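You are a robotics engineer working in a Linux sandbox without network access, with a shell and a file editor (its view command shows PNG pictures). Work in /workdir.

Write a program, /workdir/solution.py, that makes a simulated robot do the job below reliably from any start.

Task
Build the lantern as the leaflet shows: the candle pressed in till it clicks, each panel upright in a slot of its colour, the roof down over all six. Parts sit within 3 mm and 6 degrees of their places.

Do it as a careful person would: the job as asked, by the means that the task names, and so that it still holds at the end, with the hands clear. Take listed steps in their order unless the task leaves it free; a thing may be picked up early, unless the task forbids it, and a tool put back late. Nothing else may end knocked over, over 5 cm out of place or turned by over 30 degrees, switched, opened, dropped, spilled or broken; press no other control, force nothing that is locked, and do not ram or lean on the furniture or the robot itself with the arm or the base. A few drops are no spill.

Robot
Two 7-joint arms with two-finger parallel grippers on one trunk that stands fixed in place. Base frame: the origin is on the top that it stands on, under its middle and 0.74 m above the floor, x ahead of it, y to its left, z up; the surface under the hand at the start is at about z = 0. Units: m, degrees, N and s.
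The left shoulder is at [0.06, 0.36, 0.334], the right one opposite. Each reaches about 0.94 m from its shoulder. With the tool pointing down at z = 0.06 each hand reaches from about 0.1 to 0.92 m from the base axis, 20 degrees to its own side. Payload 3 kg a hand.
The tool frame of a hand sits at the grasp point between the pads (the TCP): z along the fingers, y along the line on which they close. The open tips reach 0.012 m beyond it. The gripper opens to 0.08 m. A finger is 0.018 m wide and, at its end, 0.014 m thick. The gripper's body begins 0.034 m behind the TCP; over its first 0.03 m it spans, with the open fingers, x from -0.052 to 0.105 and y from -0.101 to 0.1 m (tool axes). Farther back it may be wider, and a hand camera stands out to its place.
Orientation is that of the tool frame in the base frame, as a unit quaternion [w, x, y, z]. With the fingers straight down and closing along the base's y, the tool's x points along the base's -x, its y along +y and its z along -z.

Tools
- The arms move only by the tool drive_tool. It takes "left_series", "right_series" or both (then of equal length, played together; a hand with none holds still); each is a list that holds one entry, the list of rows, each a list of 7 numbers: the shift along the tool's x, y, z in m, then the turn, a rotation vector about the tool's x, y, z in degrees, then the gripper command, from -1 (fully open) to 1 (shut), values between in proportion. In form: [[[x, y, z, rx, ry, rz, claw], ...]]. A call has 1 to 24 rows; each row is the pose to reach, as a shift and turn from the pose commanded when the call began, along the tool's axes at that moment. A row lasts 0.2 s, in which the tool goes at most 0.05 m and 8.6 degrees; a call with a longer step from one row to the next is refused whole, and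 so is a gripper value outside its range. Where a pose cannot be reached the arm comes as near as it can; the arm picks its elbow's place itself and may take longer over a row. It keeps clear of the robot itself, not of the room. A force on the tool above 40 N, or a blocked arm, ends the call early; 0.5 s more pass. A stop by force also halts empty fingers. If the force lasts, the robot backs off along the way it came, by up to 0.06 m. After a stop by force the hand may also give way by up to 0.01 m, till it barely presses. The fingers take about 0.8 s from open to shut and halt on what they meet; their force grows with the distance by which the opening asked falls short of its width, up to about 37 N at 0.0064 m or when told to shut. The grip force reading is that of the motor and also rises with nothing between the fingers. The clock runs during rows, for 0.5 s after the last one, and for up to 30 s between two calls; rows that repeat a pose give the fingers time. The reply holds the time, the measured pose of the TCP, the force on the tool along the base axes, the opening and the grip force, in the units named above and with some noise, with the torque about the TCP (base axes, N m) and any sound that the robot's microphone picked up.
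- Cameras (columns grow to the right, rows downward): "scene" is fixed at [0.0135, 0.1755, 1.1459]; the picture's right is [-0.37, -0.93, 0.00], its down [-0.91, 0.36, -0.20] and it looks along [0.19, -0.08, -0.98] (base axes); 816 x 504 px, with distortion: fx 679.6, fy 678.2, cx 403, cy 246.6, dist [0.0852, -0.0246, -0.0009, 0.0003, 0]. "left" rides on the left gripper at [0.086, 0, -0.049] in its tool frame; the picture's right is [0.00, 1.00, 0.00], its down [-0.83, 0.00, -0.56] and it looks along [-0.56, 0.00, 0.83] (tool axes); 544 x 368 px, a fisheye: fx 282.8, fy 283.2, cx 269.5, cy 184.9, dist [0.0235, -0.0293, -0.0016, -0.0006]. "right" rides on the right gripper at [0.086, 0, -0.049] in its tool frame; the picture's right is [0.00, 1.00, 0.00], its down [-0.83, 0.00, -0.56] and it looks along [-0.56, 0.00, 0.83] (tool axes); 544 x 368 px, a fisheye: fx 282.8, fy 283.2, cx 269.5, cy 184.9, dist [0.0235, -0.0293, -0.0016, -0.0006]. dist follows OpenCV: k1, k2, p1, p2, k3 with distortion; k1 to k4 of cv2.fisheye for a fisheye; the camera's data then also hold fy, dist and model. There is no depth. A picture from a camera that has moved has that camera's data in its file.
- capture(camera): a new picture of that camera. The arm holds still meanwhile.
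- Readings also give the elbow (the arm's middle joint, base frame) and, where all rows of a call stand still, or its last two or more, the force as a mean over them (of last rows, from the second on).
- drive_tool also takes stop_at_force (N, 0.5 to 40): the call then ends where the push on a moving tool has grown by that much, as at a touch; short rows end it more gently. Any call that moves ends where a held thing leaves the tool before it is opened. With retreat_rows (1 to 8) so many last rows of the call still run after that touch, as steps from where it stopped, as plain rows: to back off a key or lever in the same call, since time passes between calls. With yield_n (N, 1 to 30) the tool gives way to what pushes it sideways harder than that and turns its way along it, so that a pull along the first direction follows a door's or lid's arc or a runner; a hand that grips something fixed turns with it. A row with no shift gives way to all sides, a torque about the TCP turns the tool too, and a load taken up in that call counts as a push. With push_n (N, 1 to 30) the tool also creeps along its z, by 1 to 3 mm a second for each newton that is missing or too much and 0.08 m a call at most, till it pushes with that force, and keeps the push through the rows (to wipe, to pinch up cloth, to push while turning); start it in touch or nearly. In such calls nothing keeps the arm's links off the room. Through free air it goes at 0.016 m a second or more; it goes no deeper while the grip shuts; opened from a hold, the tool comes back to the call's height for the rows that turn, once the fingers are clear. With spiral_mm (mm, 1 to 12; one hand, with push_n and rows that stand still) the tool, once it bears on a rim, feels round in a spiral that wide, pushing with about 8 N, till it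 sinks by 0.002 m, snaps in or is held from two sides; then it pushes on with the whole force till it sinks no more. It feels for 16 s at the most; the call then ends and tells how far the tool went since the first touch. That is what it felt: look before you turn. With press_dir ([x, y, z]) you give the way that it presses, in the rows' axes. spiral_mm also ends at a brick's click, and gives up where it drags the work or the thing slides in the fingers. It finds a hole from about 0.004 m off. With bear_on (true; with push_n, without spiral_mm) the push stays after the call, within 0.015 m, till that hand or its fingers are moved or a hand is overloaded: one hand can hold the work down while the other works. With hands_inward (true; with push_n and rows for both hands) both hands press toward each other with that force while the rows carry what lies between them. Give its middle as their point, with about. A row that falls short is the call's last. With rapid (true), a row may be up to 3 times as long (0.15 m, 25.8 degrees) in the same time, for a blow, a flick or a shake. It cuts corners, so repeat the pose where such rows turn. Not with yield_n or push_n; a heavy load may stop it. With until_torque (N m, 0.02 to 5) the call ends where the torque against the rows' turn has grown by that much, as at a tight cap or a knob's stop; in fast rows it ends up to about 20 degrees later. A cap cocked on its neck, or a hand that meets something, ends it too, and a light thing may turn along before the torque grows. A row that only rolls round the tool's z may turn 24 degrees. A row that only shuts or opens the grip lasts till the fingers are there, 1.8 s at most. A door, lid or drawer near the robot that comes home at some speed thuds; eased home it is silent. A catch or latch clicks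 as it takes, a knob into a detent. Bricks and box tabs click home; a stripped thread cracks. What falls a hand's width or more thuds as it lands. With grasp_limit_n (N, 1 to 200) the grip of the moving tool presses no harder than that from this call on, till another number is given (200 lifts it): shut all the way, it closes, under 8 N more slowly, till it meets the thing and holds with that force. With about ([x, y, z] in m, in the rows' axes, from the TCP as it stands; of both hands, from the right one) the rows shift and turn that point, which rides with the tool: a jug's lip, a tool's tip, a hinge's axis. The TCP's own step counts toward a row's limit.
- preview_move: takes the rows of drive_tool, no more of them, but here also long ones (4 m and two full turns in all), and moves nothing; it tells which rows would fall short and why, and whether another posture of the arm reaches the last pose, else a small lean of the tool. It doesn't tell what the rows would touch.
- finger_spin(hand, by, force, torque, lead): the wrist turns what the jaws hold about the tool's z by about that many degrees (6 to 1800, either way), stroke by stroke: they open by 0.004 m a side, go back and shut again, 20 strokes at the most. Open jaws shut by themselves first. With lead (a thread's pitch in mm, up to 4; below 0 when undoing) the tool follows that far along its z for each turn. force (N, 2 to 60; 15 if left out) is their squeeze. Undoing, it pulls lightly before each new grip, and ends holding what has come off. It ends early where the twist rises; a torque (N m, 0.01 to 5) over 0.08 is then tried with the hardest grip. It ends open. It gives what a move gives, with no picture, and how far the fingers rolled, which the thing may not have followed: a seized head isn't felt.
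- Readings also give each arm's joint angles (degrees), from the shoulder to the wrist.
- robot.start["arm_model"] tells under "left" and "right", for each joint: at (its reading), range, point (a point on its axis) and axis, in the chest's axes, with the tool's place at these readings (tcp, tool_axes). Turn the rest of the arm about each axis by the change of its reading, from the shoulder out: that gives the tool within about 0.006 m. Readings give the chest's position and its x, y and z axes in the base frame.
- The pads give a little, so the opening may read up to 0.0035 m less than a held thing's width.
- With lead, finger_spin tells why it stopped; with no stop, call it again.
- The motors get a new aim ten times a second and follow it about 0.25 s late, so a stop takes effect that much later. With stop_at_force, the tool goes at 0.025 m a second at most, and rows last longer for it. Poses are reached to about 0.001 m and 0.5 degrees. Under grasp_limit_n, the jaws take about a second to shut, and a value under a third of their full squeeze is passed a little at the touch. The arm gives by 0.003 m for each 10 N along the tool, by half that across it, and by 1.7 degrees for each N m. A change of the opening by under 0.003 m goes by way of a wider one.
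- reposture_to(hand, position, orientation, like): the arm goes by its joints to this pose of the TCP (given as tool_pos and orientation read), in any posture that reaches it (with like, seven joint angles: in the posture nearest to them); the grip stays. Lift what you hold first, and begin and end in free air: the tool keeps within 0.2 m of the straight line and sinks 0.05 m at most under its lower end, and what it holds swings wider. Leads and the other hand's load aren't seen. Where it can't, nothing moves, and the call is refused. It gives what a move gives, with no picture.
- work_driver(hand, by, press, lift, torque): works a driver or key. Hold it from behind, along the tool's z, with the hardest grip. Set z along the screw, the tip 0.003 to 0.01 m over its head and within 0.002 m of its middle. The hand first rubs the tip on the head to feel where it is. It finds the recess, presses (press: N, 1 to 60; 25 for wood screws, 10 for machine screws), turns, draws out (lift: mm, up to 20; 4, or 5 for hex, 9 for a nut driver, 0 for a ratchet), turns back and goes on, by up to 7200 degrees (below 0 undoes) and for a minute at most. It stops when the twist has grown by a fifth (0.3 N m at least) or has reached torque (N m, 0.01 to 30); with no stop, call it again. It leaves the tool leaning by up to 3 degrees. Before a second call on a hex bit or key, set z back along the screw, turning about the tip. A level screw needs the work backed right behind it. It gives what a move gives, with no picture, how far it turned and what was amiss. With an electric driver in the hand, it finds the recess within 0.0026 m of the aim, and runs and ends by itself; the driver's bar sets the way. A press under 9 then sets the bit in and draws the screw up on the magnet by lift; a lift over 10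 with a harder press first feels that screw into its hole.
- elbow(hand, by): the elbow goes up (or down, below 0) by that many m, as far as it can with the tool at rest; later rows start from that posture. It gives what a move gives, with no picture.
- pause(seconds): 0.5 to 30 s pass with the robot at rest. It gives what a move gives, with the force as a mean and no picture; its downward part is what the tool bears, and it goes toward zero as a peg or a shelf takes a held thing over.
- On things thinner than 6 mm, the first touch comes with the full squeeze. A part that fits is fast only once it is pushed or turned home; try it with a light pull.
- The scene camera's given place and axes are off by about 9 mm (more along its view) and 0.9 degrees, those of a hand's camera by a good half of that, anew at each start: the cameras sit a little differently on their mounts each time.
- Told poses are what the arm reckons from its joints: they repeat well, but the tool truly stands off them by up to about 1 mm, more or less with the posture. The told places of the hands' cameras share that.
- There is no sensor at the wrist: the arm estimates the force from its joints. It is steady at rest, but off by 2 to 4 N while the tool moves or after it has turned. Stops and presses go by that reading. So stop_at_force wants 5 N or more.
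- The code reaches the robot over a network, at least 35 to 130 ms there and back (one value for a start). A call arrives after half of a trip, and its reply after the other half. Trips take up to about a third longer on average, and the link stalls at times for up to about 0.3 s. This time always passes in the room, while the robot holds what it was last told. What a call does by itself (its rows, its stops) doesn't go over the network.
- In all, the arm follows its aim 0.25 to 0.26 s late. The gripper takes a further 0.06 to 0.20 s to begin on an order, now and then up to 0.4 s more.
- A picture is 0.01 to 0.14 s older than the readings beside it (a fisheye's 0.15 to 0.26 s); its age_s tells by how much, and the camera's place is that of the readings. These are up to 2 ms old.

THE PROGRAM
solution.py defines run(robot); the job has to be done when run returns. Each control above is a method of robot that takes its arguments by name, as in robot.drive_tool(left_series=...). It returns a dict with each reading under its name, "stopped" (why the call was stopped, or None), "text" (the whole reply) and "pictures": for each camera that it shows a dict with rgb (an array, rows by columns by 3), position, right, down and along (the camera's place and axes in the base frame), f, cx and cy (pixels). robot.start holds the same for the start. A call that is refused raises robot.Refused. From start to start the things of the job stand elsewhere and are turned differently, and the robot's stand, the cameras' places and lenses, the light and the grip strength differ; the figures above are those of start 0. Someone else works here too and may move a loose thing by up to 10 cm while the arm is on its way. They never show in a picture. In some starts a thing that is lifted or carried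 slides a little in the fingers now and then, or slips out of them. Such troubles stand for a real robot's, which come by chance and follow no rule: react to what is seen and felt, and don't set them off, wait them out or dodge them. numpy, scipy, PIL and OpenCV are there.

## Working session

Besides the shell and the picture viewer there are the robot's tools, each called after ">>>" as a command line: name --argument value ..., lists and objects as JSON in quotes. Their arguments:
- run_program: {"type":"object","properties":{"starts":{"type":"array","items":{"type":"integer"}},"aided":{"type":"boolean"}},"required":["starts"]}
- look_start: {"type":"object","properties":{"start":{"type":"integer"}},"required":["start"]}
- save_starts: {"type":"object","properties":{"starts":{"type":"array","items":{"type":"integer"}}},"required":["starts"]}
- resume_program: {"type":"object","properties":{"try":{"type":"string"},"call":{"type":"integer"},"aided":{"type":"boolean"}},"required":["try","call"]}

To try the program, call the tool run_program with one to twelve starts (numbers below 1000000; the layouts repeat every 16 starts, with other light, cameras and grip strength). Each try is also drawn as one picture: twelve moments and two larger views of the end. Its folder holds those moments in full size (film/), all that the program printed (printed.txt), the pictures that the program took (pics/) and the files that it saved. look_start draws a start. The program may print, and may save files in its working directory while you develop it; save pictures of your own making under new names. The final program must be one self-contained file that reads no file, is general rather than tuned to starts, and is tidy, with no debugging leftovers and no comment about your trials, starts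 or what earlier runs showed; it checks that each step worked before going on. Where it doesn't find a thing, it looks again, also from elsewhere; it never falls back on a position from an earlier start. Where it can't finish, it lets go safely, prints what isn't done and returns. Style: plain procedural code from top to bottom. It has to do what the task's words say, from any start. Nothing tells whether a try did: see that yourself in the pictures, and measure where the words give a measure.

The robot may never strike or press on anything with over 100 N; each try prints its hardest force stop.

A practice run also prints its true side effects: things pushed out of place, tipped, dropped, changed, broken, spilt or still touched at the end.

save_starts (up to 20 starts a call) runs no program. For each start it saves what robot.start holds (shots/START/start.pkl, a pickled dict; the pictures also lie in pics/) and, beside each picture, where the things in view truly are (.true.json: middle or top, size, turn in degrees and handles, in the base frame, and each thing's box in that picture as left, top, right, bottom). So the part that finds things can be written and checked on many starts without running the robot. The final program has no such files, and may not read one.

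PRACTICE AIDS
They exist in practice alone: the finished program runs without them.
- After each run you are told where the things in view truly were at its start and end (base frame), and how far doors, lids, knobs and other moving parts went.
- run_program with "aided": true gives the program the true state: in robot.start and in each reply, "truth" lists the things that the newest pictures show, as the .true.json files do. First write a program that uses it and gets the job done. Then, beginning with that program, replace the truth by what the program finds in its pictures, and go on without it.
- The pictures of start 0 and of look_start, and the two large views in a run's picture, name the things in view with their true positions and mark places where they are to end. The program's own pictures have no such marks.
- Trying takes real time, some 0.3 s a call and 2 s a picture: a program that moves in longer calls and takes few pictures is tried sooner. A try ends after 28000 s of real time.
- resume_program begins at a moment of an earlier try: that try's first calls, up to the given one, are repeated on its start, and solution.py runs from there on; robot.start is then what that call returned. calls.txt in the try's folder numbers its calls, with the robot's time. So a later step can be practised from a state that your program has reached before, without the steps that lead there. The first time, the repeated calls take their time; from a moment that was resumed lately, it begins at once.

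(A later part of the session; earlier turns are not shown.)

```bash
cd /workdir; cp -r src old/src_g; cp solution.py old/solution_run035.py; cat src/a_head.py src/g_rescue.py
```

```text
"""Builds the lantern: presses the candle in, stands the six panels in their slots and puts the roof on.

Everything is found with the two hand cameras, by laying models of the parts over the pictures.
Poses are 4 x 4 matrices in the base frame; lengths are in m, angles in degrees.
"""
import cv2
import numpy as np
from numpy.lib.stride_tricks import sliding_window_view
from scipy.optimize import least_squares
from scipy.sparse.csgraph import shortest_path
from scipy.spatial import ConvexHull
from scipy.spatial.transform import Rotation

HANDS = ('left', 'right')
OTHER = {'left': 'right', 'right': 'left'}
SIDE = {'left': 1, 'right': -1}
COLOURS = ('green', 'pink', 'orange')
ARMS = {}    # per hand: its model, joint angles, pose, opening and load, and the postures that have failed it
MOUNT = {}   # per hand: how far its camera sits off the told place
THINGS = []  # what is known to be on the table
HOMES = []   # where the holders stood at first


class Trouble(Exception):
    """A step did not work."""


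# ---------------------------------------------------------------- poses

def frame(position=(0, 0, 0), rotation=np.eye(3)):
    pose = np.eye(4)
    pose[:3, :3], pose[:3, 3] = rotation, position
    return pose


def shift(x=0.0, y=0.0, z=0.0):
    return frame((x, y, z))


def turn(axes, degrees):
    return frame(rotation=Rotation.from_euler(axes, degrees, degrees=True).as_matrix())


def nudge(step):
    return frame(step[:3], Rotation.from_rotvec(step[3:]).as_matrix())


def inverse(pose):
    return np.linalg.inv(pose)


def apply(pose, points):
    return np.asarray(points) @ pose[:3, :3].T + pose[:3, 3]


def distance(a, b):
    return np.linalg.norm(a[:3, 3] - b[:3, 3])


def angle(a, b):
    return np.degrees(Rotation.from_matrix(a[:3, :3].T @ b[:3, :3]).magnitude())


def yaw_of(pose):
    return np.degrees(np.arctan2(pose[1, 0], pose[0, 0]))


def downward(yaw, tilt=0.0):
    """The tool pointing down. At yaw 0 its camera is on the robot's side; at tilt 34 that looks straight down."""
    return turn('z', yaw) @ turn('y', 180 + tilt)


# ---------------------------------------------------------------- shapes

def solid(corners, colour=None, spacing=0.003):
    """A convex body: its faces, and points along its edges with the two faces that meet there."""
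    corners = np.array(corners, float)
    hull = ConvexHull(corners)
    normals, edges = hull.equations[:, :3], []
    for face, (simplex, neighbours) in enumerate(zip(hull.simplices, hull.neighbors)):
        for k, neighbour in enumerate(neighbours):
            if neighbour > face and normals[face] @ normals[neighbour] < 0.9999:
                a, b = corners[np.delete(simplex, k)]
                length = np.linalg.norm(b - a)
                for t in np.linspace(0, 1, max(3 if colour in COLOURS else 1, int(length / spacing)) + 2)[1:-1]:
                    edges.append([a + t * (b - a), (b - a) / length, normals[face], normals[neighbour]])
    return dict(colour=colour, corners=corners, planes=np.unique(hull.equations.round(7), axis=0), edges=np.array(edges))


def ring(radius, z, sides, phase=0.0):
    angles = (np.arange(sides) + phase) * 2 * np.pi / sides
    return [[radius * np.cos(a), radius * np.sin(a), z] for a in angles]


def hexagon(apothem, z):
    return ring(apothem / np.cos(np.pi / 6), z, 6)


def box(low, high, colour=None, spacing=0.003):
    return solid([[x, y, z] for x in (low[0], high[0]) for y in (low[1], high[1]) for z in (low[2], high[2])], colour, spacing)


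def post(x, y, radius, top):
    return solid(apply(shift(x, y), ring(radius, -0.1, 16) + ring(radius, top, 16)), spacing=1)


# Each part's frame lies in the middle of its underside. A panel goes by the name of its colour.
RIM_PROFILE = [(0.0658, 0.006), (0.0658, 0.023), (0.0558, 0.023), (0.0542, 0.02), (0.0542, 0.006)]
SHAPES = {
    'base': [solid([hexagon(a, z)[j % 6] for a, z in RIM_PROFILE for j in (k, k + 1)], COLOURS[k % 3]) for k in range(6)]
    + [solid(hexagon(0.0502, 0) + hexagon(0.0502, 0.02) + hexagon(0.0486, 0.023))],
    'candle': [solid(ring(0.018, 0, 32) + ring(0.019, 0.001, 32) + ring(0.019, 0.02, 32), 'white', 0.005),
               solid(ring(0.003, 0.02, 12) + ring(0.005, 0.026, 12) + ring(0.001, 0.039, 12))],
    'roof': [solid(hexagon(0.065, 0.005) + hexagon(0.069, 0.0113) + hexagon(0.015, 0.0345), 'yellow'),
             solid(hexagon(0.06, 0.014) + hexagon(0.015, 0.04), 'yellow'),
             solid(ring(0.011, 0.036, 24) + ring(0.011, 0.058, 24) + [[0, 0, 0.068]], 'red', 0.004)],
    'holder': [box((-0.125, -0.028, 0), (0.125, 0.028, 0.006), 'wood', 0.006),
               box((-0.125, -0.0122, 0.006), (0.125, 0.0122, 0.023), 'wood', 0.006)],
    'leaflet': [solid([[x, y, z] for y in (-0.21, 0.21) for x, z in ((0, 0), (0.134, 0.265), (0.14, 0.265), (0.19, 0))], 'white', 0.015)],
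    **{colour: [box((-0.027, -0.00175, 0), (0.027, 0.00175, 0.115), colour)] for colour in COLOURS}}
FINGER = [solid([[s * x, y, z] for s in (-1, 1) for x, y, z in
                 ((0.01, 0, 0.013), (0.01, 0.015, 0.013), (0.012, 0, -0.012), (0.012, 0.018, -0.008))], spacing=1),
          solid([[s * 0.013, y, z] for s in (-1, 1) for y, z in ((0.003, -0.01), (0.021, -0.001), (0.046, -0.032), (0.003, -0.04))], spacing=1)]
FLOOR = 0.006
SLOTS = [turn('z', 30 + 60 * k) @ shift(0.0522, 0, FLOOR) @ turn('z', 90) for k in range(6)]
MAST = [post(0, 0, 0.055, 0.085), post(0, 0, 0.02, 1.3), box((-0.11, -0.035, 0), (0.09, 0.035, 0.12), spacing=1)]
TRUNK = [post(0.06, -0.36, 0.104, 0.25), post(0.06, 0.36, 0.104, 0.25), box((-0.2, -0.47, 0), (0.003, 0.47, 0.2), spacing=1)]
FIXTURES = MAST + TRUNK + [box((0.64, -2, -1), (2, 2, 2), spacing=9)]


def add_thing(kind, pose, shape=None):
    shape = shape or SHAPES[kind]
    hull = solid(corners_of(shape), spacing=0.02 if kind in SHAPES else 0.05)
    THINGS.append(dict(kind=kind, pose=pose, shape=shape, hull=hull, seat=None, fallen=False))
    return THINGS[-1]


def things(*kinds):
    return [thing for thing in THINGS if thing['kind'] in kinds]


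def all_but(*left_out):
    return [thing for thing in THINGS if not any(thing is other for other in left_out)]


def corners_of(shape):
    return np.vstack([part['corners'] for part in shape])


def middle_of(kind):
    return (corners_of(SHAPES[kind]).min(0) + corners_of(SHAPES[kind]).max(0)) / 2


def gap_to(thing, points):
    """How far outside a thing's hull the nearest of the points lies."""
    planes = thing['hull']['planes'] @ inverse(thing['pose'])
    return (np.asarray(points) @ planes[:, :3].T + planes[:, 3]).max(-1).min()


def gap_between(one, other):
    return min(gap_to(a, apply(b['pose'], b['hull']['edges'][:, 0])) for a, b in ((one, other), (other, one)))


# ---------------------------------------------------------------- picking up what has fallen

def sideways_grips(side, out):
    """Grips on a panel's lower half from two opposite sides, with the camera towards its foot. They leave its top edge to the other hand."""
    return [turn('z', side + back) @ shift(out, 0, z) @ turn('y', 90) @ downward(180) for back in (0, 180) for z in (0.045, 0.03, 0.015)]


def rescue_way(tool):
    return [shift(z=CARRY_HEIGHT) @ tool, shift(z=0.015) @ tool @ shift(z=-0.035), tool @ shift(z=-0.02), tool]


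def rescue_options(thing, pose, placing):
    """How a hand can take a part that lies at this pose, the easiest way first: the strain, the hand, the grip, the width and the opening."""
    kind, options = thing['kind'], []
    for hand in HANDS:
        families = [(grips_for(kind)[0], HANDLING[kind]['width'], HANDLING[kind]['opening'], placing[hand])]
        if kind in COLOURS:
            later = np.full(6, placing[OTHER[hand]].min() + 3)
            families += [(sideways_grips(0, 0.013), 0.0035, 0.024, later), (sideways_grips(90, 0.0105), 0.054, 0.064, later)]
        for grips, width, opening, later in families:
            tips = grid((-0.01, 0.01), (-opening / 2 - 0.014, opening / 2 + 0.014), [0.012])
            usable = [k for k, grip in enumerate(grips) if (pose @ grip)[2, 2] < -0.5 and apply(pose @ grip, tips)[:, 2].min() > -0.0025]
            if usable:
                strain = postures(hand, [rescue_way(pose @ grips[k]) for k in usable], in_the_way_of(thing), opening)[0] + later[usable]
                options += [(cost, hand, grips[k], width, opening) for cost, k in zip(strain, usable) if np.isfinite(cost)]
    return sorted(options, key=lambda option: option[0])


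def feel_down(robot, hand, goal):
    """Moves a hand slowly towards a goal till it touches something."""
    for _ in range(2):
        if distance(ARMS[hand]['pose'], goal) > 0.003:
            drive(robot, hand, goal, 0.004, stop_at_force=6)


def pick_up(robot, thing, hand, grip, width, opening):
    way = lambda: rescue_way(thing['pose'] @ grip)
    set_fingers(robot, hand, opening)
    reach(robot, hand, [way()], in_the_way_of(thing))
    glide(robot, hand, way()[1], stop_at_force=15)
    locate(look(robot, hand), thing)
    high, beside, near, at = way()
    glide(robot, hand, near, stop_at_force=10)
    feel_down(robot, hand, at @ shift(z=0.002))
    close_on(robot, hand, thing, grip @ shift(z=(inverse(at) @ ARMS[hand]['pose'])[2, 3]), width)
    glide(robot, hand, beside, 0.008, rest=0)
    glide(robot, hand, high, 0.02)


def hand_over(robot, giver):
    """Passes a panel that is held sideways to the other hand, which takes it by its top edge."""
    taker, thing = OTHER[giver], ARMS[giver]['load']
    handling, (grips, awkwardness) = HANDLING[thing['kind']], grips_for(thing['kind'])
    later = np.minimum(best_placing(taker, thing), 25 + awkwardness)
    ways = lambda tool: [[tool @ thing['in_hand'] @ grip @ shift(z=-back) for back in (0.07, 0.02, 0)] for grip in grips]
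    set_fingers(robot, taker, handling['opening'])
    tools = [shift(0.36, 0.04 * SIDE[giver], 0.34) @ downward(-SIDE[giver] * yaw, -tilt) for yaw in range(30, 151, 30) for tilt in (20, 40, 60)]
    giving, joints = postures(giver, [[tool] for tool in tools], all_but(thing), ARMS[giver]['opening'], thing)
    taking = [(postures(taker, ways(tool), all_but(thing), handling['opening'], other_joints=posture)[0] + later).min()
              for tool, posture in zip(tools, joints)]
    reach(robot, giver, [[tool] for tool in tools], all_but(thing), np.minimum(taking, 100))
    measure_load(look(robot, giver), giver)
    chosen = reach(robot, taker, ways(ARMS[giver]['pose']), all_but(thing), later)
    glide(robot, taker, ways(ARMS[giver]['pose'])[chosen][-1], 0.005, stop_at_force=8)
    close_on(robot, taker, thing, grips[chosen], handling['width'])
    let_go(robot, giver)
    glide(robot, giver, ARMS[giver]['pose'] @ shift(z=-0.06), 0.015)


def laid_flat(pose):
    """The pose that a panel takes when it sinks flat on the table."""
    x, y, _ = apply(pose, [0, 0, 0.0575])
    return shift(x, y, 0.00175) @ turn('ZYZ', (np.degrees(np.arctan2(pose[1, 2], pose[0, 2])), 90, 90)) @ shift(z=-0.0575)


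def slides_freely(thing, offset):
    """Whether a lying panel can be drawn that far without running into anything, and then lies clear."""
    room = lambda pose: np.array([gap_between(dict(thing, pose=pose), other) for other in all_but(thing)])
    flat = laid_flat(thing['pose'])
    return (room(frame(offset) @ flat) > 0.004).all() and all(
        (room(frame(step) @ pose) > np.minimum(room(pose), 0.004) - 0.003).all()
        for pose in (thing['pose'], flat) for step in np.linspace(0, offset, 7)[1:])


def draw_clear(robot, thing, placing):
    """Presses on a lying panel's middle and draws it to a place where it can be taken. Returns whether there was a way."""
    flat, middle, options = laid_flat(thing['pose']), apply(thing['pose'], middle_of(thing['kind'])), []
    tools = [frame(middle) @ downward(yaw, tilt) @ shift(z=-0.022) for tilt in (0, 20, -20) for yaw in range(0, 360, 30)]
    ways = lambda offset: [[shift(z=0.14) @ tool, tool, frame(offset / 2) @ tool, frame(offset) @ tool] for tool in tools]
    leaning = np.repeat([0, 2, 2], 12)
    for radius in (0.025, 0.05, 0.08, 0.11, 0.14, 0.18, 0.22):
        for offset in np.array(ring(radius, 0, 24)):
            if slides_freely(thing, offset):
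                options += [(option[0] + 60 * radius, offset) for option in rescue_options(thing, frame(offset) @ flat, placing)[:1]]
        if len(options) > 6:
            break
    for _, offset in sorted(options, key=lambda option: option[0]):
        strains = {hand: (postures(hand, ways(offset), all_but(thing), 0)[0] + leaning).min() for hand in HANDS}
        hand = min(HANDS, key=strains.get)
        if np.isfinite(strains[hand]):
            set_fingers(robot, hand, 0)
            tool = tools[reach(robot, hand, ways(offset), all_but(thing), leaning)]
            glide(robot, hand, tool, stop_at_force=10)
            feel_down(robot, hand, shift(z=-0.02) @ tool)
            start = ARMS[hand]['pose']
            drive(robot, hand, frame(offset) @ start, 0.005, push_n=7, press_dir=(-start[2, :3]).tolist())
            drive(robot, hand, shift(z=0.15) @ ARMS[hand]['pose'], 0.03)
            thing['pose'] = frame(offset) @ flat
            return True
    return False


def best_placing(hand, thing):
    """Per grip, the least strain with which a hand brings a part to one of its open places."""
    return np.min([placing_strain(hand, kind, things('base')[0], seat, thing) for kind, seat in open_steps() if kind == thing['kind']], 0)


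def rescue(robot, thing):
    """Picks up a fallen part. A panel that no hand can take where it lies is drawn clear first. Returns whether the part is held."""
    placing = {hand: best_placing(hand, thing) for hand in HANDS}
    if thing['kind'] in COLOURS:
        placing = {hand: np.minimum(placing[hand], placing[OTHER[hand]].min() + 25) for hand in HANDS}
    for draws_left in (2, 1, 0):
        for option in rescue_options(thing, thing['pose'], placing)[:1]:
            pick_up(robot, thing, *option[1:])
            return True
        if not (draws_left and thing['kind'] in COLOURS and abs(thing['pose'][2, 1]) > 0.6 and draw_clear(robot, thing, placing)):
            return False
        examine(robot, thing)
        if missing_kinds().count(thing['kind']):
            raise Trouble('%s is lost from sight' % name_of(thing['kind']))
```

```bash
cd /workdir; cat src/h_run.py
```

```text
# ---------------------------------------------------------------- the job

def fetch(robot, kind, seat):
    """Takes the part for a step: of two panels the one that leaves the easier work for the opposite slot. Returns whether it could."""
    parts = [part for part in loose(kind) if not part['fallen']]
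    if kind == 'candle' and parts and plan(parts[0], seat)[0] > 15:
        pull_out(robot, parts[0], seat)
    plans = [plan(part, seat) for part in parts]
    later = [plan(part, turn('z', 180) @ seat)[0] for part in parts[::-1]] if len(parts) == 2 else [0]
    for now, _, part in sorted(zip(plans, later, parts), key=lambda option: min(option[0][0], 200) + min(option[1], 100)):
        if np.isfinite(now[0]):
            take(robot, now[1], part, now[2])
            return True
    return False


def holding():
    return [hand for hand in HANDS if ARMS[hand]['load']]


def deliver(robot, seat=None):
    """Builds in the part that is held, at the given seat or any open one. A panel that needs another grip is stood in a holder."""
    if held_sideways(ARMS[holding()[0]]['load']):
        hand_over(robot, holding()[0])
    hand = holding()[0]
    kind = ARMS[hand]['load']['kind']
    seats = [seat] if seat is not None else [seat for step, seat in open_steps() if step == kind]
    if not (place(robot, hand, things('base')[0], seats) or kind in COLOURS and stand_in_holder(robot, hand, seats)):
        raise Trouble('the %s hand cannot bring %s to its place' % (hand, name_of(kind)))


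def do_one(robot, steps):
    """Does one of the steps, that of a fallen part first."""
    for part in loose(*[kind for kind, _ in steps]):
        if part['fallen'] and rescue(robot, part):
            return deliver(robot)
    for kind, seat in steps:
        if fetch(robot, kind, seat):
            return deliver(robot, seat)
    raise Trouble('neither hand can get %s' % name_of(steps[0][0]))


def build(robot):
    """Does the leaflet's steps that are still open. A panel that cannot be had yet waits for the others."""
    if holding():
        deliver(robot)
    if open_steps()[:1] and open_steps()[0][0] == 'candle':
        do_one(robot, open_steps()[:1])
    for host in things('base', 'holder'):
        if not any(panel['fallen'] and gap_between(panel, host) < 0.005 for panel in things(*COLOURS)):
            make_room(robot, host)
    for _ in range(2 * len(STEPS)):
        if open_steps():
            do_one(robot, [(kind, seat) for kind, seat in open_steps() if kind in COLOURS] or open_steps())


def reseat(robot, roof, pose):
    """Lifts the roof a little from the pose that it has on the lantern, and sets it down where it belongs."""
    base, seat = things('base')[0], roof['seat']
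    correction = inverse(level(dict(roof, pose=pose))) @ roof['pose']
    roof.update(pose=pose, seat=None)
    awkwardness = grips_for('roof')[1]
    hand = min(HANDS, key=lambda hand: (taking_strain(hand, roof) + awkwardness).min())
    tool = seize(robot, hand, roof, awkwardness)[-1]
    goal = level(roof) @ correction @ roof['grip']
    glide(robot, hand, shift(z=0.012) @ tool, 0.004)
    if not press_home(robot, hand, goal):
        raise Trouble('the roof does not go down')
    leave(robot, hand, base, seat)


def inspect(robot):
    """Looks at the finished lantern from two sides and checks that the roof is down, straight and in the middle."""
    base, roof = things('base')[0], things('roof')[0]
    for limit in (0.002, 0.002, 0.0025):
        hand = min(HANDS, key=lambda hand: distance(ARMS[hand]['pose'], base['pose']))
        views = look_around(robot, hand, apply(base['pose'], [0, 0, 0.08]), [(0.27, (-15, 0))] * 2)
        move_thing(base, fit(views, base['shape'], base['pose'], occluders(base))[0])
        pose, shares = fit(views, roof['shape'], roof['pose'], occluders(roof), FREE)
        x, y, z = pose[:3, 3] - roof['pose'][:3, 3]
        if shares.max() < 0.4:
            roof['seat'] = None
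            break
        if np.hypot(x, y) < limit and abs(z) < 0.003 and angle(pose, roof['pose']) < 3.5:
            return
        reseat(robot, roof, pose)
    raise Trouble('the roof does not sit right')


def put_down(robot, hand):
    """Lets go of a part that cannot be built in: into a holder if it is a panel, else low over a free spot of the table."""
    arm, thing = ARMS[hand], ARMS[hand]['load']
    try:
        if thing['kind'] in COLOURS and not held_sideways(thing) and stand_in_holder(robot, hand, SLOTS):
            return
        low = -apply(downward(0) @ thing['in_hand'], corners_of(thing['shape']))[:, 2].min()
        spots = [spot for spot in grid(np.arange(0.15, 0.45, 0.05), np.arange(-0.5, 0.5, 0.05), [0.01])
                 if all(gap_to(other, spot) > 0.09 for other in all_but(thing))]
        if spots:
            reach(robot, hand, [[shift(x, y, low + z) @ downward(0) for z in (CARRY_HEIGHT, 0.02)] for x, y, _ in spots], all_but(thing))
    except Trouble as trouble:
        print(trouble)
    if arm['load']:
        feel_down(robot, hand, shift(z=-apply(thing['pose'], corners_of(thing['shape']))[:, 2].min()) @ arm['pose'])
        let_go(robot, hand)


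def rise(robot):
    for hand, arm in ARMS.items():
        if arm['pose'][2, 3] < 0.25:
            drive(robot, hand, shift(z=0.3 - arm['pose'][2, 3]) @ arm['pose'], 0.04)


def work(robot):
    """Builds and checks the lantern. After any trouble it looks the table over again and goes on. Returns whether all is done."""
    for attempt in range(8):
        try:
            rise(robot)
            survey(robot, attempt)
            build(robot)
            if not open_steps():
                inspect(robot)
                return True
        except Trouble as trouble:
            print(trouble)
    return False


def run(robot):
    THINGS.clear()
    HOMES.clear()
    for hand in HANDS:
        ARMS[hand] = dict(model=load_model(hand, robot.start), claw=-1.0, load=None, posture=np.zeros(7), failed=[])
        MOUNT[hand] = np.zeros(6)
    take_readings(robot.start)
    done = work(robot)
    try:
        for hand in holding():
            rise(robot)
            put_down(robot, hand)
        rise(robot)
        if done:
            for hand in HANDS:
                travel(robot, hand, parked(hand, things('base')[0]['pose'][:3, 3]))
    except Trouble as trouble:
        print(trouble)
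    if not done:
        print('Not done: %s.' % (', '.join(name_of(kind) for kind, _ in open_steps()) or 'the check that the roof sits right'))
```

```bash
cd /workdir; cat src/f_job.py
```

```text
# ---------------------------------------------------------------- choosing grips

# Per part: its width in the fingers, their opening, the height and tilts of the grip, the step between the grip's turns, the turn after
# which the part looks the same, how far to the side the hand looks from when taking and when placing it, and how deep its seat is.
HANDLING = {
    'candle': dict(width=0.038, opening=0.053, height=0.021, tilts=(0, 15, -15, 28, -28), step=20, symmetry=20, aside=(0, 0), depth=0.008),
    'roof': dict(width=0.022, opening=0.046, height=0.054, tilts=(0, 15, -15, 28, -28, 40), step=20, symmetry=60, aside=(0, 0.19), depth=0.008),
    'holder': dict(width=0.0244, opening=0.045, height=0.023, tilts=(0, 15, -15, 28, -28), step=180, aside=(0, 0)),
    **{colour: dict(width=0.0035, opening=0.024, height=0.101, tilts=(0, 10, -10), step=180, symmetry=180, aside=(0.028, 0.028), depth=0.017)
       for colour in COLOURS}}
# The leaflet's steps: the candle, three panels side by side, the other three, the roof.
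STEPS = [('candle', shift(z=FLOOR))] + [(COLOURS[k % 3], SLOTS[k]) for k in (5, 4, 3, 2, 1, 0)] + [('roof', shift(z=0.113))]
CARRY_HEIGHT = 0.145


def open_steps():
    return [(kind, seat) for kind, seat in STEPS
            if not any(thing['seat'] is not None and distance(thing['seat'], seat) < 0.01 for thing in things(kind))]


def loose(*kinds):
    return [thing for thing in things(*kinds) if thing['seat'] is None]


def riders(host):
    """The parts that stand in the base or in a holder."""
    return [thing for thing in things('candle', *COLOURS) if not thing['fallen'] and gap_to(host, thing['pose'][:3, 3]) < 0]


def level(thing):
    """A thing's pose without its lean, and at the same place where it is gripped."""
    height = HANDLING[thing['kind']]['height']
    return frame(apply(thing['pose'], [0, 0, height])) @ turn('z', yaw_of(thing['pose'])) @ shift(z=-height)


def way_to(pose, grip, aside):
    """The tool's way to a part at this pose: high up and to the side, lower down to look, right over it, at it."""
    tool = pose @ grip
    x, y = aside * tool[:2, 1]
    return [shift(x, y, max(0.045, CARRY_HEIGHT - pose[2, 3])) @ tool, shift(x, y, 0.045) @ tool, shift(z=0.03) @ tool, tool]


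def outward(host, seat, grip):
    """The sides along the grip's y from which a seat can be approached."""
    across = (seat @ grip)[:2, 1] @ seat[:2, 3]
    return (np.sign(across),) * 2 if host['kind'] == 'base' and abs(across) > 0.02 else (1, -1)


def grips_for(kind):
    """The tool poses, in a part's frame, at which it can be held, and how awkward each is."""
    handling = HANDLING[kind]
    options = [(yaw, tilt) for tilt in handling['tilts'] for yaw in range(0, 360, handling['step'])]
    return [shift(z=handling['height'] + abs(tilt) / 20000) @ downward(yaw, tilt) for yaw, tilt in options], np.abs(options)[:, 1] / 25


def taking_ways(thing, onward=()):
    """Every way to a standing part, two for each grip, each going on through the given shifts."""
    aside = HANDLING[thing['kind']]['aside'][0]
    ways = [way_to(level(thing), grip, side * aside) for grip in grips_for(thing['kind'])[0] for side in (1, -1)]
    return [way + [step @ way[-1] for step in onward] for way in ways]


def in_the_way_of(thing):
    return all_but(thing, *[base for base in things('base') if thing['kind'] == 'candle' and distance(base['pose'], thing['pose']) < 0.035])


def taking_strain(hand, thing, onward=()):
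    """Per grip, the least strain with which a hand takes a standing part."""
    return postures(hand, taking_ways(thing, onward), in_the_way_of(thing), HANDLING[thing['kind']]['opening'])[0].reshape(-1, 2).min(1)


def placing_strain(hand, kind, host, seat, thing=None):
    """Per grip, the least strain with which a part that is held so goes into a seat, turned whichever way fits."""
    handling, (grips, awkwardness) = HANDLING[kind], grips_for(kind)
    ways = [way_to(host['pose'] @ seat, grip, side * handling['aside'][1]) for grip in grips for side in outward(host, seat, grip)]
    strain = postures(hand, ways, all_but(thing, host), handling['width'] + 0.01)[0]
    strain = strain.reshape(len(handling['tilts']), 360 // handling['symmetry'], -1, 2)
    return np.broadcast_to(strain.min((1, 3))[:, None], strain.shape[:3]).ravel() + awkwardness


def plan(thing, seat):
    """The least strain with which a standing part gets to its seat, the hand that takes it, and the strain each grip brings later on.

    A panel may pass from one hand to the other by way of a holder."""
    taking = {hand: taking_strain(hand, thing) for hand in HANDS}
    placing = {hand: placing_strain(hand, thing['kind'], things('base')[0], seat, thing) for hand in HANDS}
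    options = [(hand, placing[hand]) for hand in HANDS]
    if thing['kind'] in COLOURS:
        options += [(hand, grips_for(thing['kind'])[1] + placing[OTHER[hand]].min() + 25) for hand in HANDS]
    return min([((taking[hand] + later).min(), hand, later) for hand, later in options], key=lambda option: option[0])


# ---------------------------------------------------------------- taking and placing

# How far off the measured seat a part is set at each try: x, y and turn.
TRIES = [(0, 0, 0), (0, 0, 0), (0, 0, 1), (0, 0, -1), (0.001, 0, 0), (-0.001, 0, 0), (0, 0.001, 0), (0, -0.001, 0)]
IN_HAND = np.array([0.004, 0.001, 0.002, 0.01, 0.04, 0.01])
IN_SLOT = np.array([0.003, 1e-4, 0.005, 0.02, 0.03, 0.005])
ACROSS_PADS = np.array([1e-5, 0.001, 1e-5, 0.004, 1e-5, 1e-5])


def close_on(robot, hand, thing, grip, width):
    """Shuts the fingers and checks that they hold something of that width."""
    arm = ARMS[hand]
    before = arm['opening']
    set_fingers(robot, hand, 0)
    if abs(arm['opening'] - width + 0.001) > 0.003 or arm['opening'] < 0.0015:
        set_fingers(robot, hand, before)
        raise Trouble('the fingers missed %s' % name_of(thing['kind']))
    arm['load'] = thing
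    thing.update(grip=grip, in_hand=inverse(grip), width=width)


def let_go(robot, hand):
    ARMS[hand]['load'] = None
    set_fingers(robot, hand, ARMS[hand]['opening'] + 0.0125)


def grip_from_above(robot, hand, thing, grip):
    _, _, over, at = way_to(level(thing), grip, 0)
    glide(robot, hand, over, stop_at_force=10)
    glide(robot, hand, at, 0.005, stop_at_force=8)
    close_on(robot, hand, thing, grip, HANDLING[thing['kind']]['width'])


def seize(robot, hand, thing, later_strain, onward=()):
    """Grips a standing part. Returns the way that the hand came by."""
    set_fingers(robot, hand, HANDLING[thing['kind']]['opening'])
    chosen = reach(robot, hand, taking_ways(thing, onward), in_the_way_of(thing), np.repeat(later_strain, 2))
    glide(robot, hand, taking_ways(thing)[chosen][1], stop_at_force=15)
    locate(look(robot, hand), thing if thing['seat'] is None else things('base')[0])
    grip_from_above(robot, hand, thing, grips_for(thing['kind'])[0][chosen // 2])
    return taking_ways(thing)[chosen]


def take(robot, hand, thing, later_strain):
    high, _, over, _ = seize(robot, hand, thing, later_strain)
    glide(robot, hand, over, 0.01, rest=0)
    glide(robot, hand, high)


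def edge_ends(view, pixels, colour, foot, top):
    """The rows at which a panel's edge begins and ends along a line of pixels, given where they are expected, and how well it shows.

    The edge has an even colour, so the first change of shade after its foot is the top corner."""
    rows = np.arange(pixels[0, 1], pixels[-1, 1], 0.25)
    strip = sample(view['image'], np.stack([np.interp(rows, pixels[:, 1], pixels[:, 0]), rows], 1)[:, None] + np.outer(range(-4, 5), [1, 0]))
    thirds = strip.reshape(-1, 3, 3, 3).mean(2)
    like = likeness(thirds, colour)
    covered = sliding_window_view(like, 120, axis=0).mean(2)
    begins = (np.linalg.norm(thirds[8:-119] - thirds[:-127], axis=2) * covered[8:] ** 2 * (1.1 - like[:-127])).max(1)
    first = (begins / (1 + ((rows[4:-123] - foot) / 40) ** 2) * (rows[4:-123] < top - 60)).argmax() + 4
    before, _, after = np.split(sliding_window_view(strip[:, 2:7].mean(1), 212, axis=0), [200, 204], axis=2)
    change = np.linalg.norm(after - before[..., -24:].mean(2, keepdims=True), axis=1).mean(1)
    ends = change / (15 + change) / (2.4 + np.linalg.norm(np.ptp(before, axis=2), axis=1)) * covered[80:-12, 1] ** 2
    last = (ends / (1 + ((rows[204:-7] - top) / 80) ** 2) * (rows[204:-7] > rows[first] + 80)).argmax() + 204
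    return rows[[first, last]], like[first:last, 1].mean()


def measure_panel(view, tool, thing):
    """A held panel's pose. The pads fix its plane; the two ends of the edge that faces the camera show how it has slid and swung."""
    pose = tool @ inverse(thing['grip'])
    near = 0.027 * np.sign(apply(inverse(pose), eye(view)[:3, 3])[0])
    ends = lambda pose: project(view, apply(pose, [[near, 0, 0], [near, 0, 0.115]]))[:, 1]
    moved = lambda slip: tool @ nudge([0, 0, slip[0], 0, slip[1], 0]) @ inverse(tool) @ pose
    for reaches in (WIDE, (4, 3, 2)):
        pose, _ = fit([view], thing['shape'], pose, freedom=ACROSS_PADS, pivot=tool, reaches=reaches)
        pixels = project(view, apply(pose, grid([near], [0], np.arange(-0.25, 0.14, 0.0005))))
        seen, share = edge_ends(view, pixels[in_picture(view, pixels)], thing['kind'], *ends(pose))
        pose = moved(least_squares(lambda slip: ends(moved(slip)) - seen, [0, 0], x_scale=[0.001, 0.01]).x)
    return pose, share


def held_sideways(thing):
    return abs(thing['in_hand'][2, 2]) < 0.5


def measure_load(view, hand):
    arm = ARMS[hand]
    thing = arm['load']
    if thing['kind'] in COLOURS and not held_sideways(thing):
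        pose, share = measure_panel(view, arm['pose'], thing)
    else:
        guesses = [shift(z=-slid) @ arm['pose'] @ inverse(thing['grip']) for slid in (0, 0.004, 0.008, 0.012, 0.016)]
        pose, share = best_fit(view, thing['shape'], guesses, all_but(thing), IN_HAND, arm['pose'])
    if share < 0.3:
        raise Trouble('%s is not to be made out in the fingers' % name_of(thing['kind']))
    thing['pose'], thing['in_hand'] = pose, inverse(arm['pose']) @ pose


def clicked(reply):
    return 'snap' in reply['text'] or 'click' in reply['text']


def press_home(robot, hand, tool):
    """Lowers the load till it bears on something. Returns whether that was its seat. The candle feels its way in if need be, and must click."""
    arm = ARMS[hand]
    kind = arm['load']['kind']
    depth = HANDLING[kind]['depth']
    press = lambda force: drive(robot, hand, shift(z=-0.012) @ tool, 0.003, stop_at_force=force)
    feel = lambda: drive(robot, hand, arm['pose'], 1, push_n=20, spiral_mm=5, press_dir=(-tool[2, :3]).tolist())
    approach = drive(robot, hand, shift(z=depth + 0.004) @ tool, 0.035, rest=2, stop_at_force=10)
    if kind == 'candle':
        return clicked(approach) or clicked(press(15)) or clicked(feel())
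    slack = depth / 2 if kind in COLOURS else 0.003
    return any(press(8)['stopped'] and abs(arm['pose'][2, 3] - tool[2, 3]) < slack for _ in range(2))


def stands_right(view, thing, host):
    """Whether a panel that has just been let go of stands upright and all the way down. If not, its pose is noted."""
    seat = inverse(host['pose']) @ thing['pose']
    locate(view, host)
    seated = host['pose'] @ seat
    pose, share = best_fit(view, thing['shape'], [seated @ shift(z=z) for z in (0, 0.006, 0.012)], all_but(thing), IN_SLOT, None)
    if share < 0.3:
        raise Trouble('%s did not stay in its place' % name_of(thing['kind']))
    right = pose[2, 3] - seated[2, 3] < 0.007 and angle(pose, seated) < 4
    thing['pose'] = seated if right else pose
    return right


def leave(robot, hand, host, seat, aside=0.0):
    """Lets go of a part in its seat and backs away. A panel that has jammed aslant is gripped again and pressed straight."""
    arm, thing = ARMS[hand], ARMS[hand]['load']
    _, beside, over, _ = way_to(host['pose'] @ seat, thing['grip'], aside)
    for tries_left in (2, 1, 0):
        let_go(robot, hand)
        thing.update(pose=host['pose'] @ seat, fallen=False)
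        glide(robot, hand, over, 0.015, rest=0)
        if thing['kind'] not in COLOURS:
            break
        glide(robot, hand, beside)
        if stands_right(look(robot, hand), thing, host):
            break
        if not tries_left:
            raise Trouble('%s has jammed' % name_of(thing['kind']))
        set_fingers(robot, hand, HANDLING[thing['kind']]['opening'])
        grip_from_above(robot, hand, thing, thing['grip'])
        drive(robot, hand, shift(z=-0.002) @ host['pose'] @ seat @ inverse(thing['pose']) @ arm['pose'], 0.002, stop_at_force=20)
    thing['seat'] = seat if host['kind'] == 'base' else None
    drive(robot, hand, shift(z=max(0.02, 0.17 - arm['pose'][2, 3])) @ arm['pose'], 0.035, rest=0)


def place(robot, hand, host, seats):
    """Sets a hand's load into the base or a holder, at whichever of the seats suits best. Returns whether it went in."""
    arm = ARMS[hand]
    thing, handling = arm['load'], HANDLING[arm['load']['kind']]
    seats = [seat @ turn('z', yaw) for seat in seats for yaw in range(0, 360, handling['symmetry'])]
    options = [(seat, side * handling['aside'][1]) for seat in seats for side in outward(host, seat, inverse(thing['in_hand']))]
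    way = lambda seat, aside: way_to(host['pose'] @ seat, inverse(thing['in_hand']), aside)
    ways = [way(*option) for option in options]
    if not ways or np.isinf(postures(hand, ways, all_but(thing, host), arm['opening'], thing)[0]).all():
        return False
    seat, aside = options[reach(robot, hand, ways, all_but(thing, host))]
    for x, y, yaw in TRIES:
        glide(robot, hand, way(seat, aside)[1], stop_at_force=15)
        view = look(robot, hand)
        measure_load(view, hand)
        locate(view, host, with_panels=thing['kind'] == 'roof')
        _, _, over, at = way(seat @ shift(x, y) @ turn('z', yaw), aside)
        glide(robot, hand, over, 0.02, rest=0, stop_at_force=15)
        if press_home(robot, hand, at):
            leave(robot, hand, host, seat, aside)
            return True
        drive(robot, hand, shift(z=over[2, 3] - arm['pose'][2, 3]) @ arm['pose'], 0.015, rest=0)
    glide(robot, hand, way(seat, aside)[0])
    return False


def stand_in_holder(robot, hand, slots):
    """Stands a held panel in a holder, where the hand that best reaches one of the slots can take it anew. Returns whether it could."""
    thing = ARMS[hand]['load']
    taker = min(HANDS, key=lambda taker: min(placing_strain(taker, thing['kind'], things('base')[0], slot, thing).min() for slot in slots))
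    for holder in things('holder'):
        others = [(inverse(holder['pose']) @ panel['pose'])[0, 3] for panel in riders(holder) if panel is not thing]
        seats = [shift(x, 0, FLOOR) for x in np.linspace(-0.09, 0.09, 9) if all(abs(x - other) > 0.065 for other in others)]
        if place(robot, hand, holder, [seat for seat in seats if placing_strain(taker, thing['kind'], holder, seat, thing).min() < 6]):
            return True
    return False


# ---------------------------------------------------------------- making room

def slide(group, offset):
    for thing in group:
        thing['pose'] = offset @ thing['pose']


def hardships(host):
    """How hard it is for the better hand to get at each open slot of the base, or at each panel in a holder."""
    if host['kind'] == 'base':
        strains = [[placing_strain(hand, kind, host, seat).min() for hand in HANDS] for kind, seat in open_steps() if kind in COLOURS]
    else:
        strains = [[taking_strain(hand, panel).min() for hand in HANDS] for panel in riders(host)]
    return np.array([min(*pair, 20) for pair in strains])


def drag(robot, host, offset):
    """Slides the base or a holder over the table by a part that stands in it, a holder also by its ridge. Returns whether it could."""
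    onward, group = [offset, shift(z=0.045) @ offset], [host] + riders(host)
    options = [(taking_strain(hand, part, onward).min() + 40 * distance(part['pose'], host['pose']) + 5 * (part is host), hand, part)
               for part in group if part['kind'] in HANDLING for hand in HANDS]
    strain, hand, part = min(options, key=lambda option: option[0], default=(np.inf, None, None))
    if np.isinf(strain):
        return False
    tool = seize(robot, hand, part, grips_for(part['kind'])[1], onward)[-1]
    drive(robot, hand, offset @ tool, 0.005, stop_at_force=12)
    slide([thing for thing in group if thing is not part], offset)
    let_go(robot, hand)
    glide(robot, hand, shift(z=0.045) @ ARMS[hand]['pose'], 0.015)
    locate(look(robot, hand), host)
    glide(robot, hand, shift(z=max(0, 0.17 - ARMS[hand]['pose'][2, 3])) @ ARMS[hand]['pose'], rest=0)
    return True


def make_room(robot, host):
    """Where the base or a holder stands too near the robot for the hands to get at it, slides it a little way off."""
    now, pose = hardships(host), host['pose']
    if not (now > 6).any():
        return
    if host['kind'] == 'base':
        offsets = [frame(point) for radius in (0.025, 0.046, 0.07) for point in ring(radius, 0, 12) if point[0] > -0.001]
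    else:
        offsets = [pose @ shift(y=y) @ turn('z', yaw) @ inverse(pose) for y in (-0.03, -0.015, 0, 0.015, 0.03) for yaw in (0, -12, 12)]
        offsets = [offset for offset in offsets if any(distance(offset @ pose, home) < 0.035 and abs((offset @ pose)[:, 0] @ home[:, 1]) < 0.25
                                                       for home in HOMES)]
    group, options = [host] + riders(host), []
    for offset in offsets:
        slide(group, offset)
        if all(gap_between(host, other) > 0.01 for other in all_but(*group)):
            options.append((hardships(host).sum() + 1800 * distance(host['pose'], pose) ** 2 + angle(host['pose'], pose) / 8, offset))
        slide(group, inverse(offset))
    for hardship, offset in sorted(options, key=lambda option: option[0])[:3]:
        if hardship < now.sum() - 2 and drag(robot, host, offset):
            return



def pulling_way(candle, grip, offset):
    """The tool's way to the candle's flame, on by an offset, and away again."""
    tool = level(candle) @ grip
    return [shift(z=0.03) @ tool @ shift(z=-0.1), shift(z=0.015) @ tool @ shift(z=-0.035), tool,
            offset @ tool, shift(z=0.025) @ offset @ tool @ shift(z=-0.05)]


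def leads_into_the_open(candle, offset, seat):
    """Whether the candle can be moved by an offset without running into anything, and can then be taken from above."""
    pose = candle['pose']
    passed = [dict(candle, pose=frame(step) @ pose) for step in np.linspace(0, offset[:3, 3], 8)[1:]]
    if any(gap_between(there, other) < 0.002 for there in passed for other in all_but(candle)):
        return False
    candle['pose'] = offset @ pose
    strain = plan(candle, seat)[0]
    candle['pose'] = pose
    return strain < 6


def pull_by_flame(robot, hand, candle, grips, offset):
    set_fingers(robot, hand, 0.02)
    grip = grips[reach(robot, hand, [pulling_way(candle, grip, offset) for grip in grips], all_but(candle))]
    glide(robot, hand, pulling_way(candle, grip, offset)[1], 0.02, stop_at_force=10)
    locate(look(robot, hand), candle)
    _, _, at, there, away = pulling_way(candle, grip, offset)
    glide(robot, hand, at, 0.005, stop_at_force=8)
    close_on(robot, hand, candle, grip, 0.009)
    drive(robot, hand, there, 0.008, stop_at_force=12)
    let_go(robot, hand)
    glide(robot, hand, away, 0.01)


def pull_out(robot, candle, seat):
    """Pulls the candle out of a cramped spot by its flame, which a hand can reach by leaning far over."""
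    grips = np.array([shift(z=0.034) @ downward(yaw, tilt) @ shift(z=-0.007) for tilt in (0, 28, -28, 42, -42, 55, 66) for yaw in range(0, 360, 6)])
    strains = lambda hand, grips, offset: postures(hand, [pulling_way(candle, grip, offset) for grip in grips], all_but(candle), 0.02)[0]
    usable = {hand: grips[np.isfinite(strains(hand, grips, shift()))] for hand in HANDS}
    for offset in [frame(point) for radius in (0.04, 0.07, 0.1, 0.13) for point in ring(radius, 0, 12)]:
        options = [(strains(hand, usable[hand], offset).min(), hand) for hand in HANDS if len(usable[hand])]
        strain, hand = min(options, default=(np.inf, None))
        if np.isfinite(strain) and leads_into_the_open(candle, offset, seat):
            return pull_by_flame(robot, hand, candle, usable[hand], offset)
```

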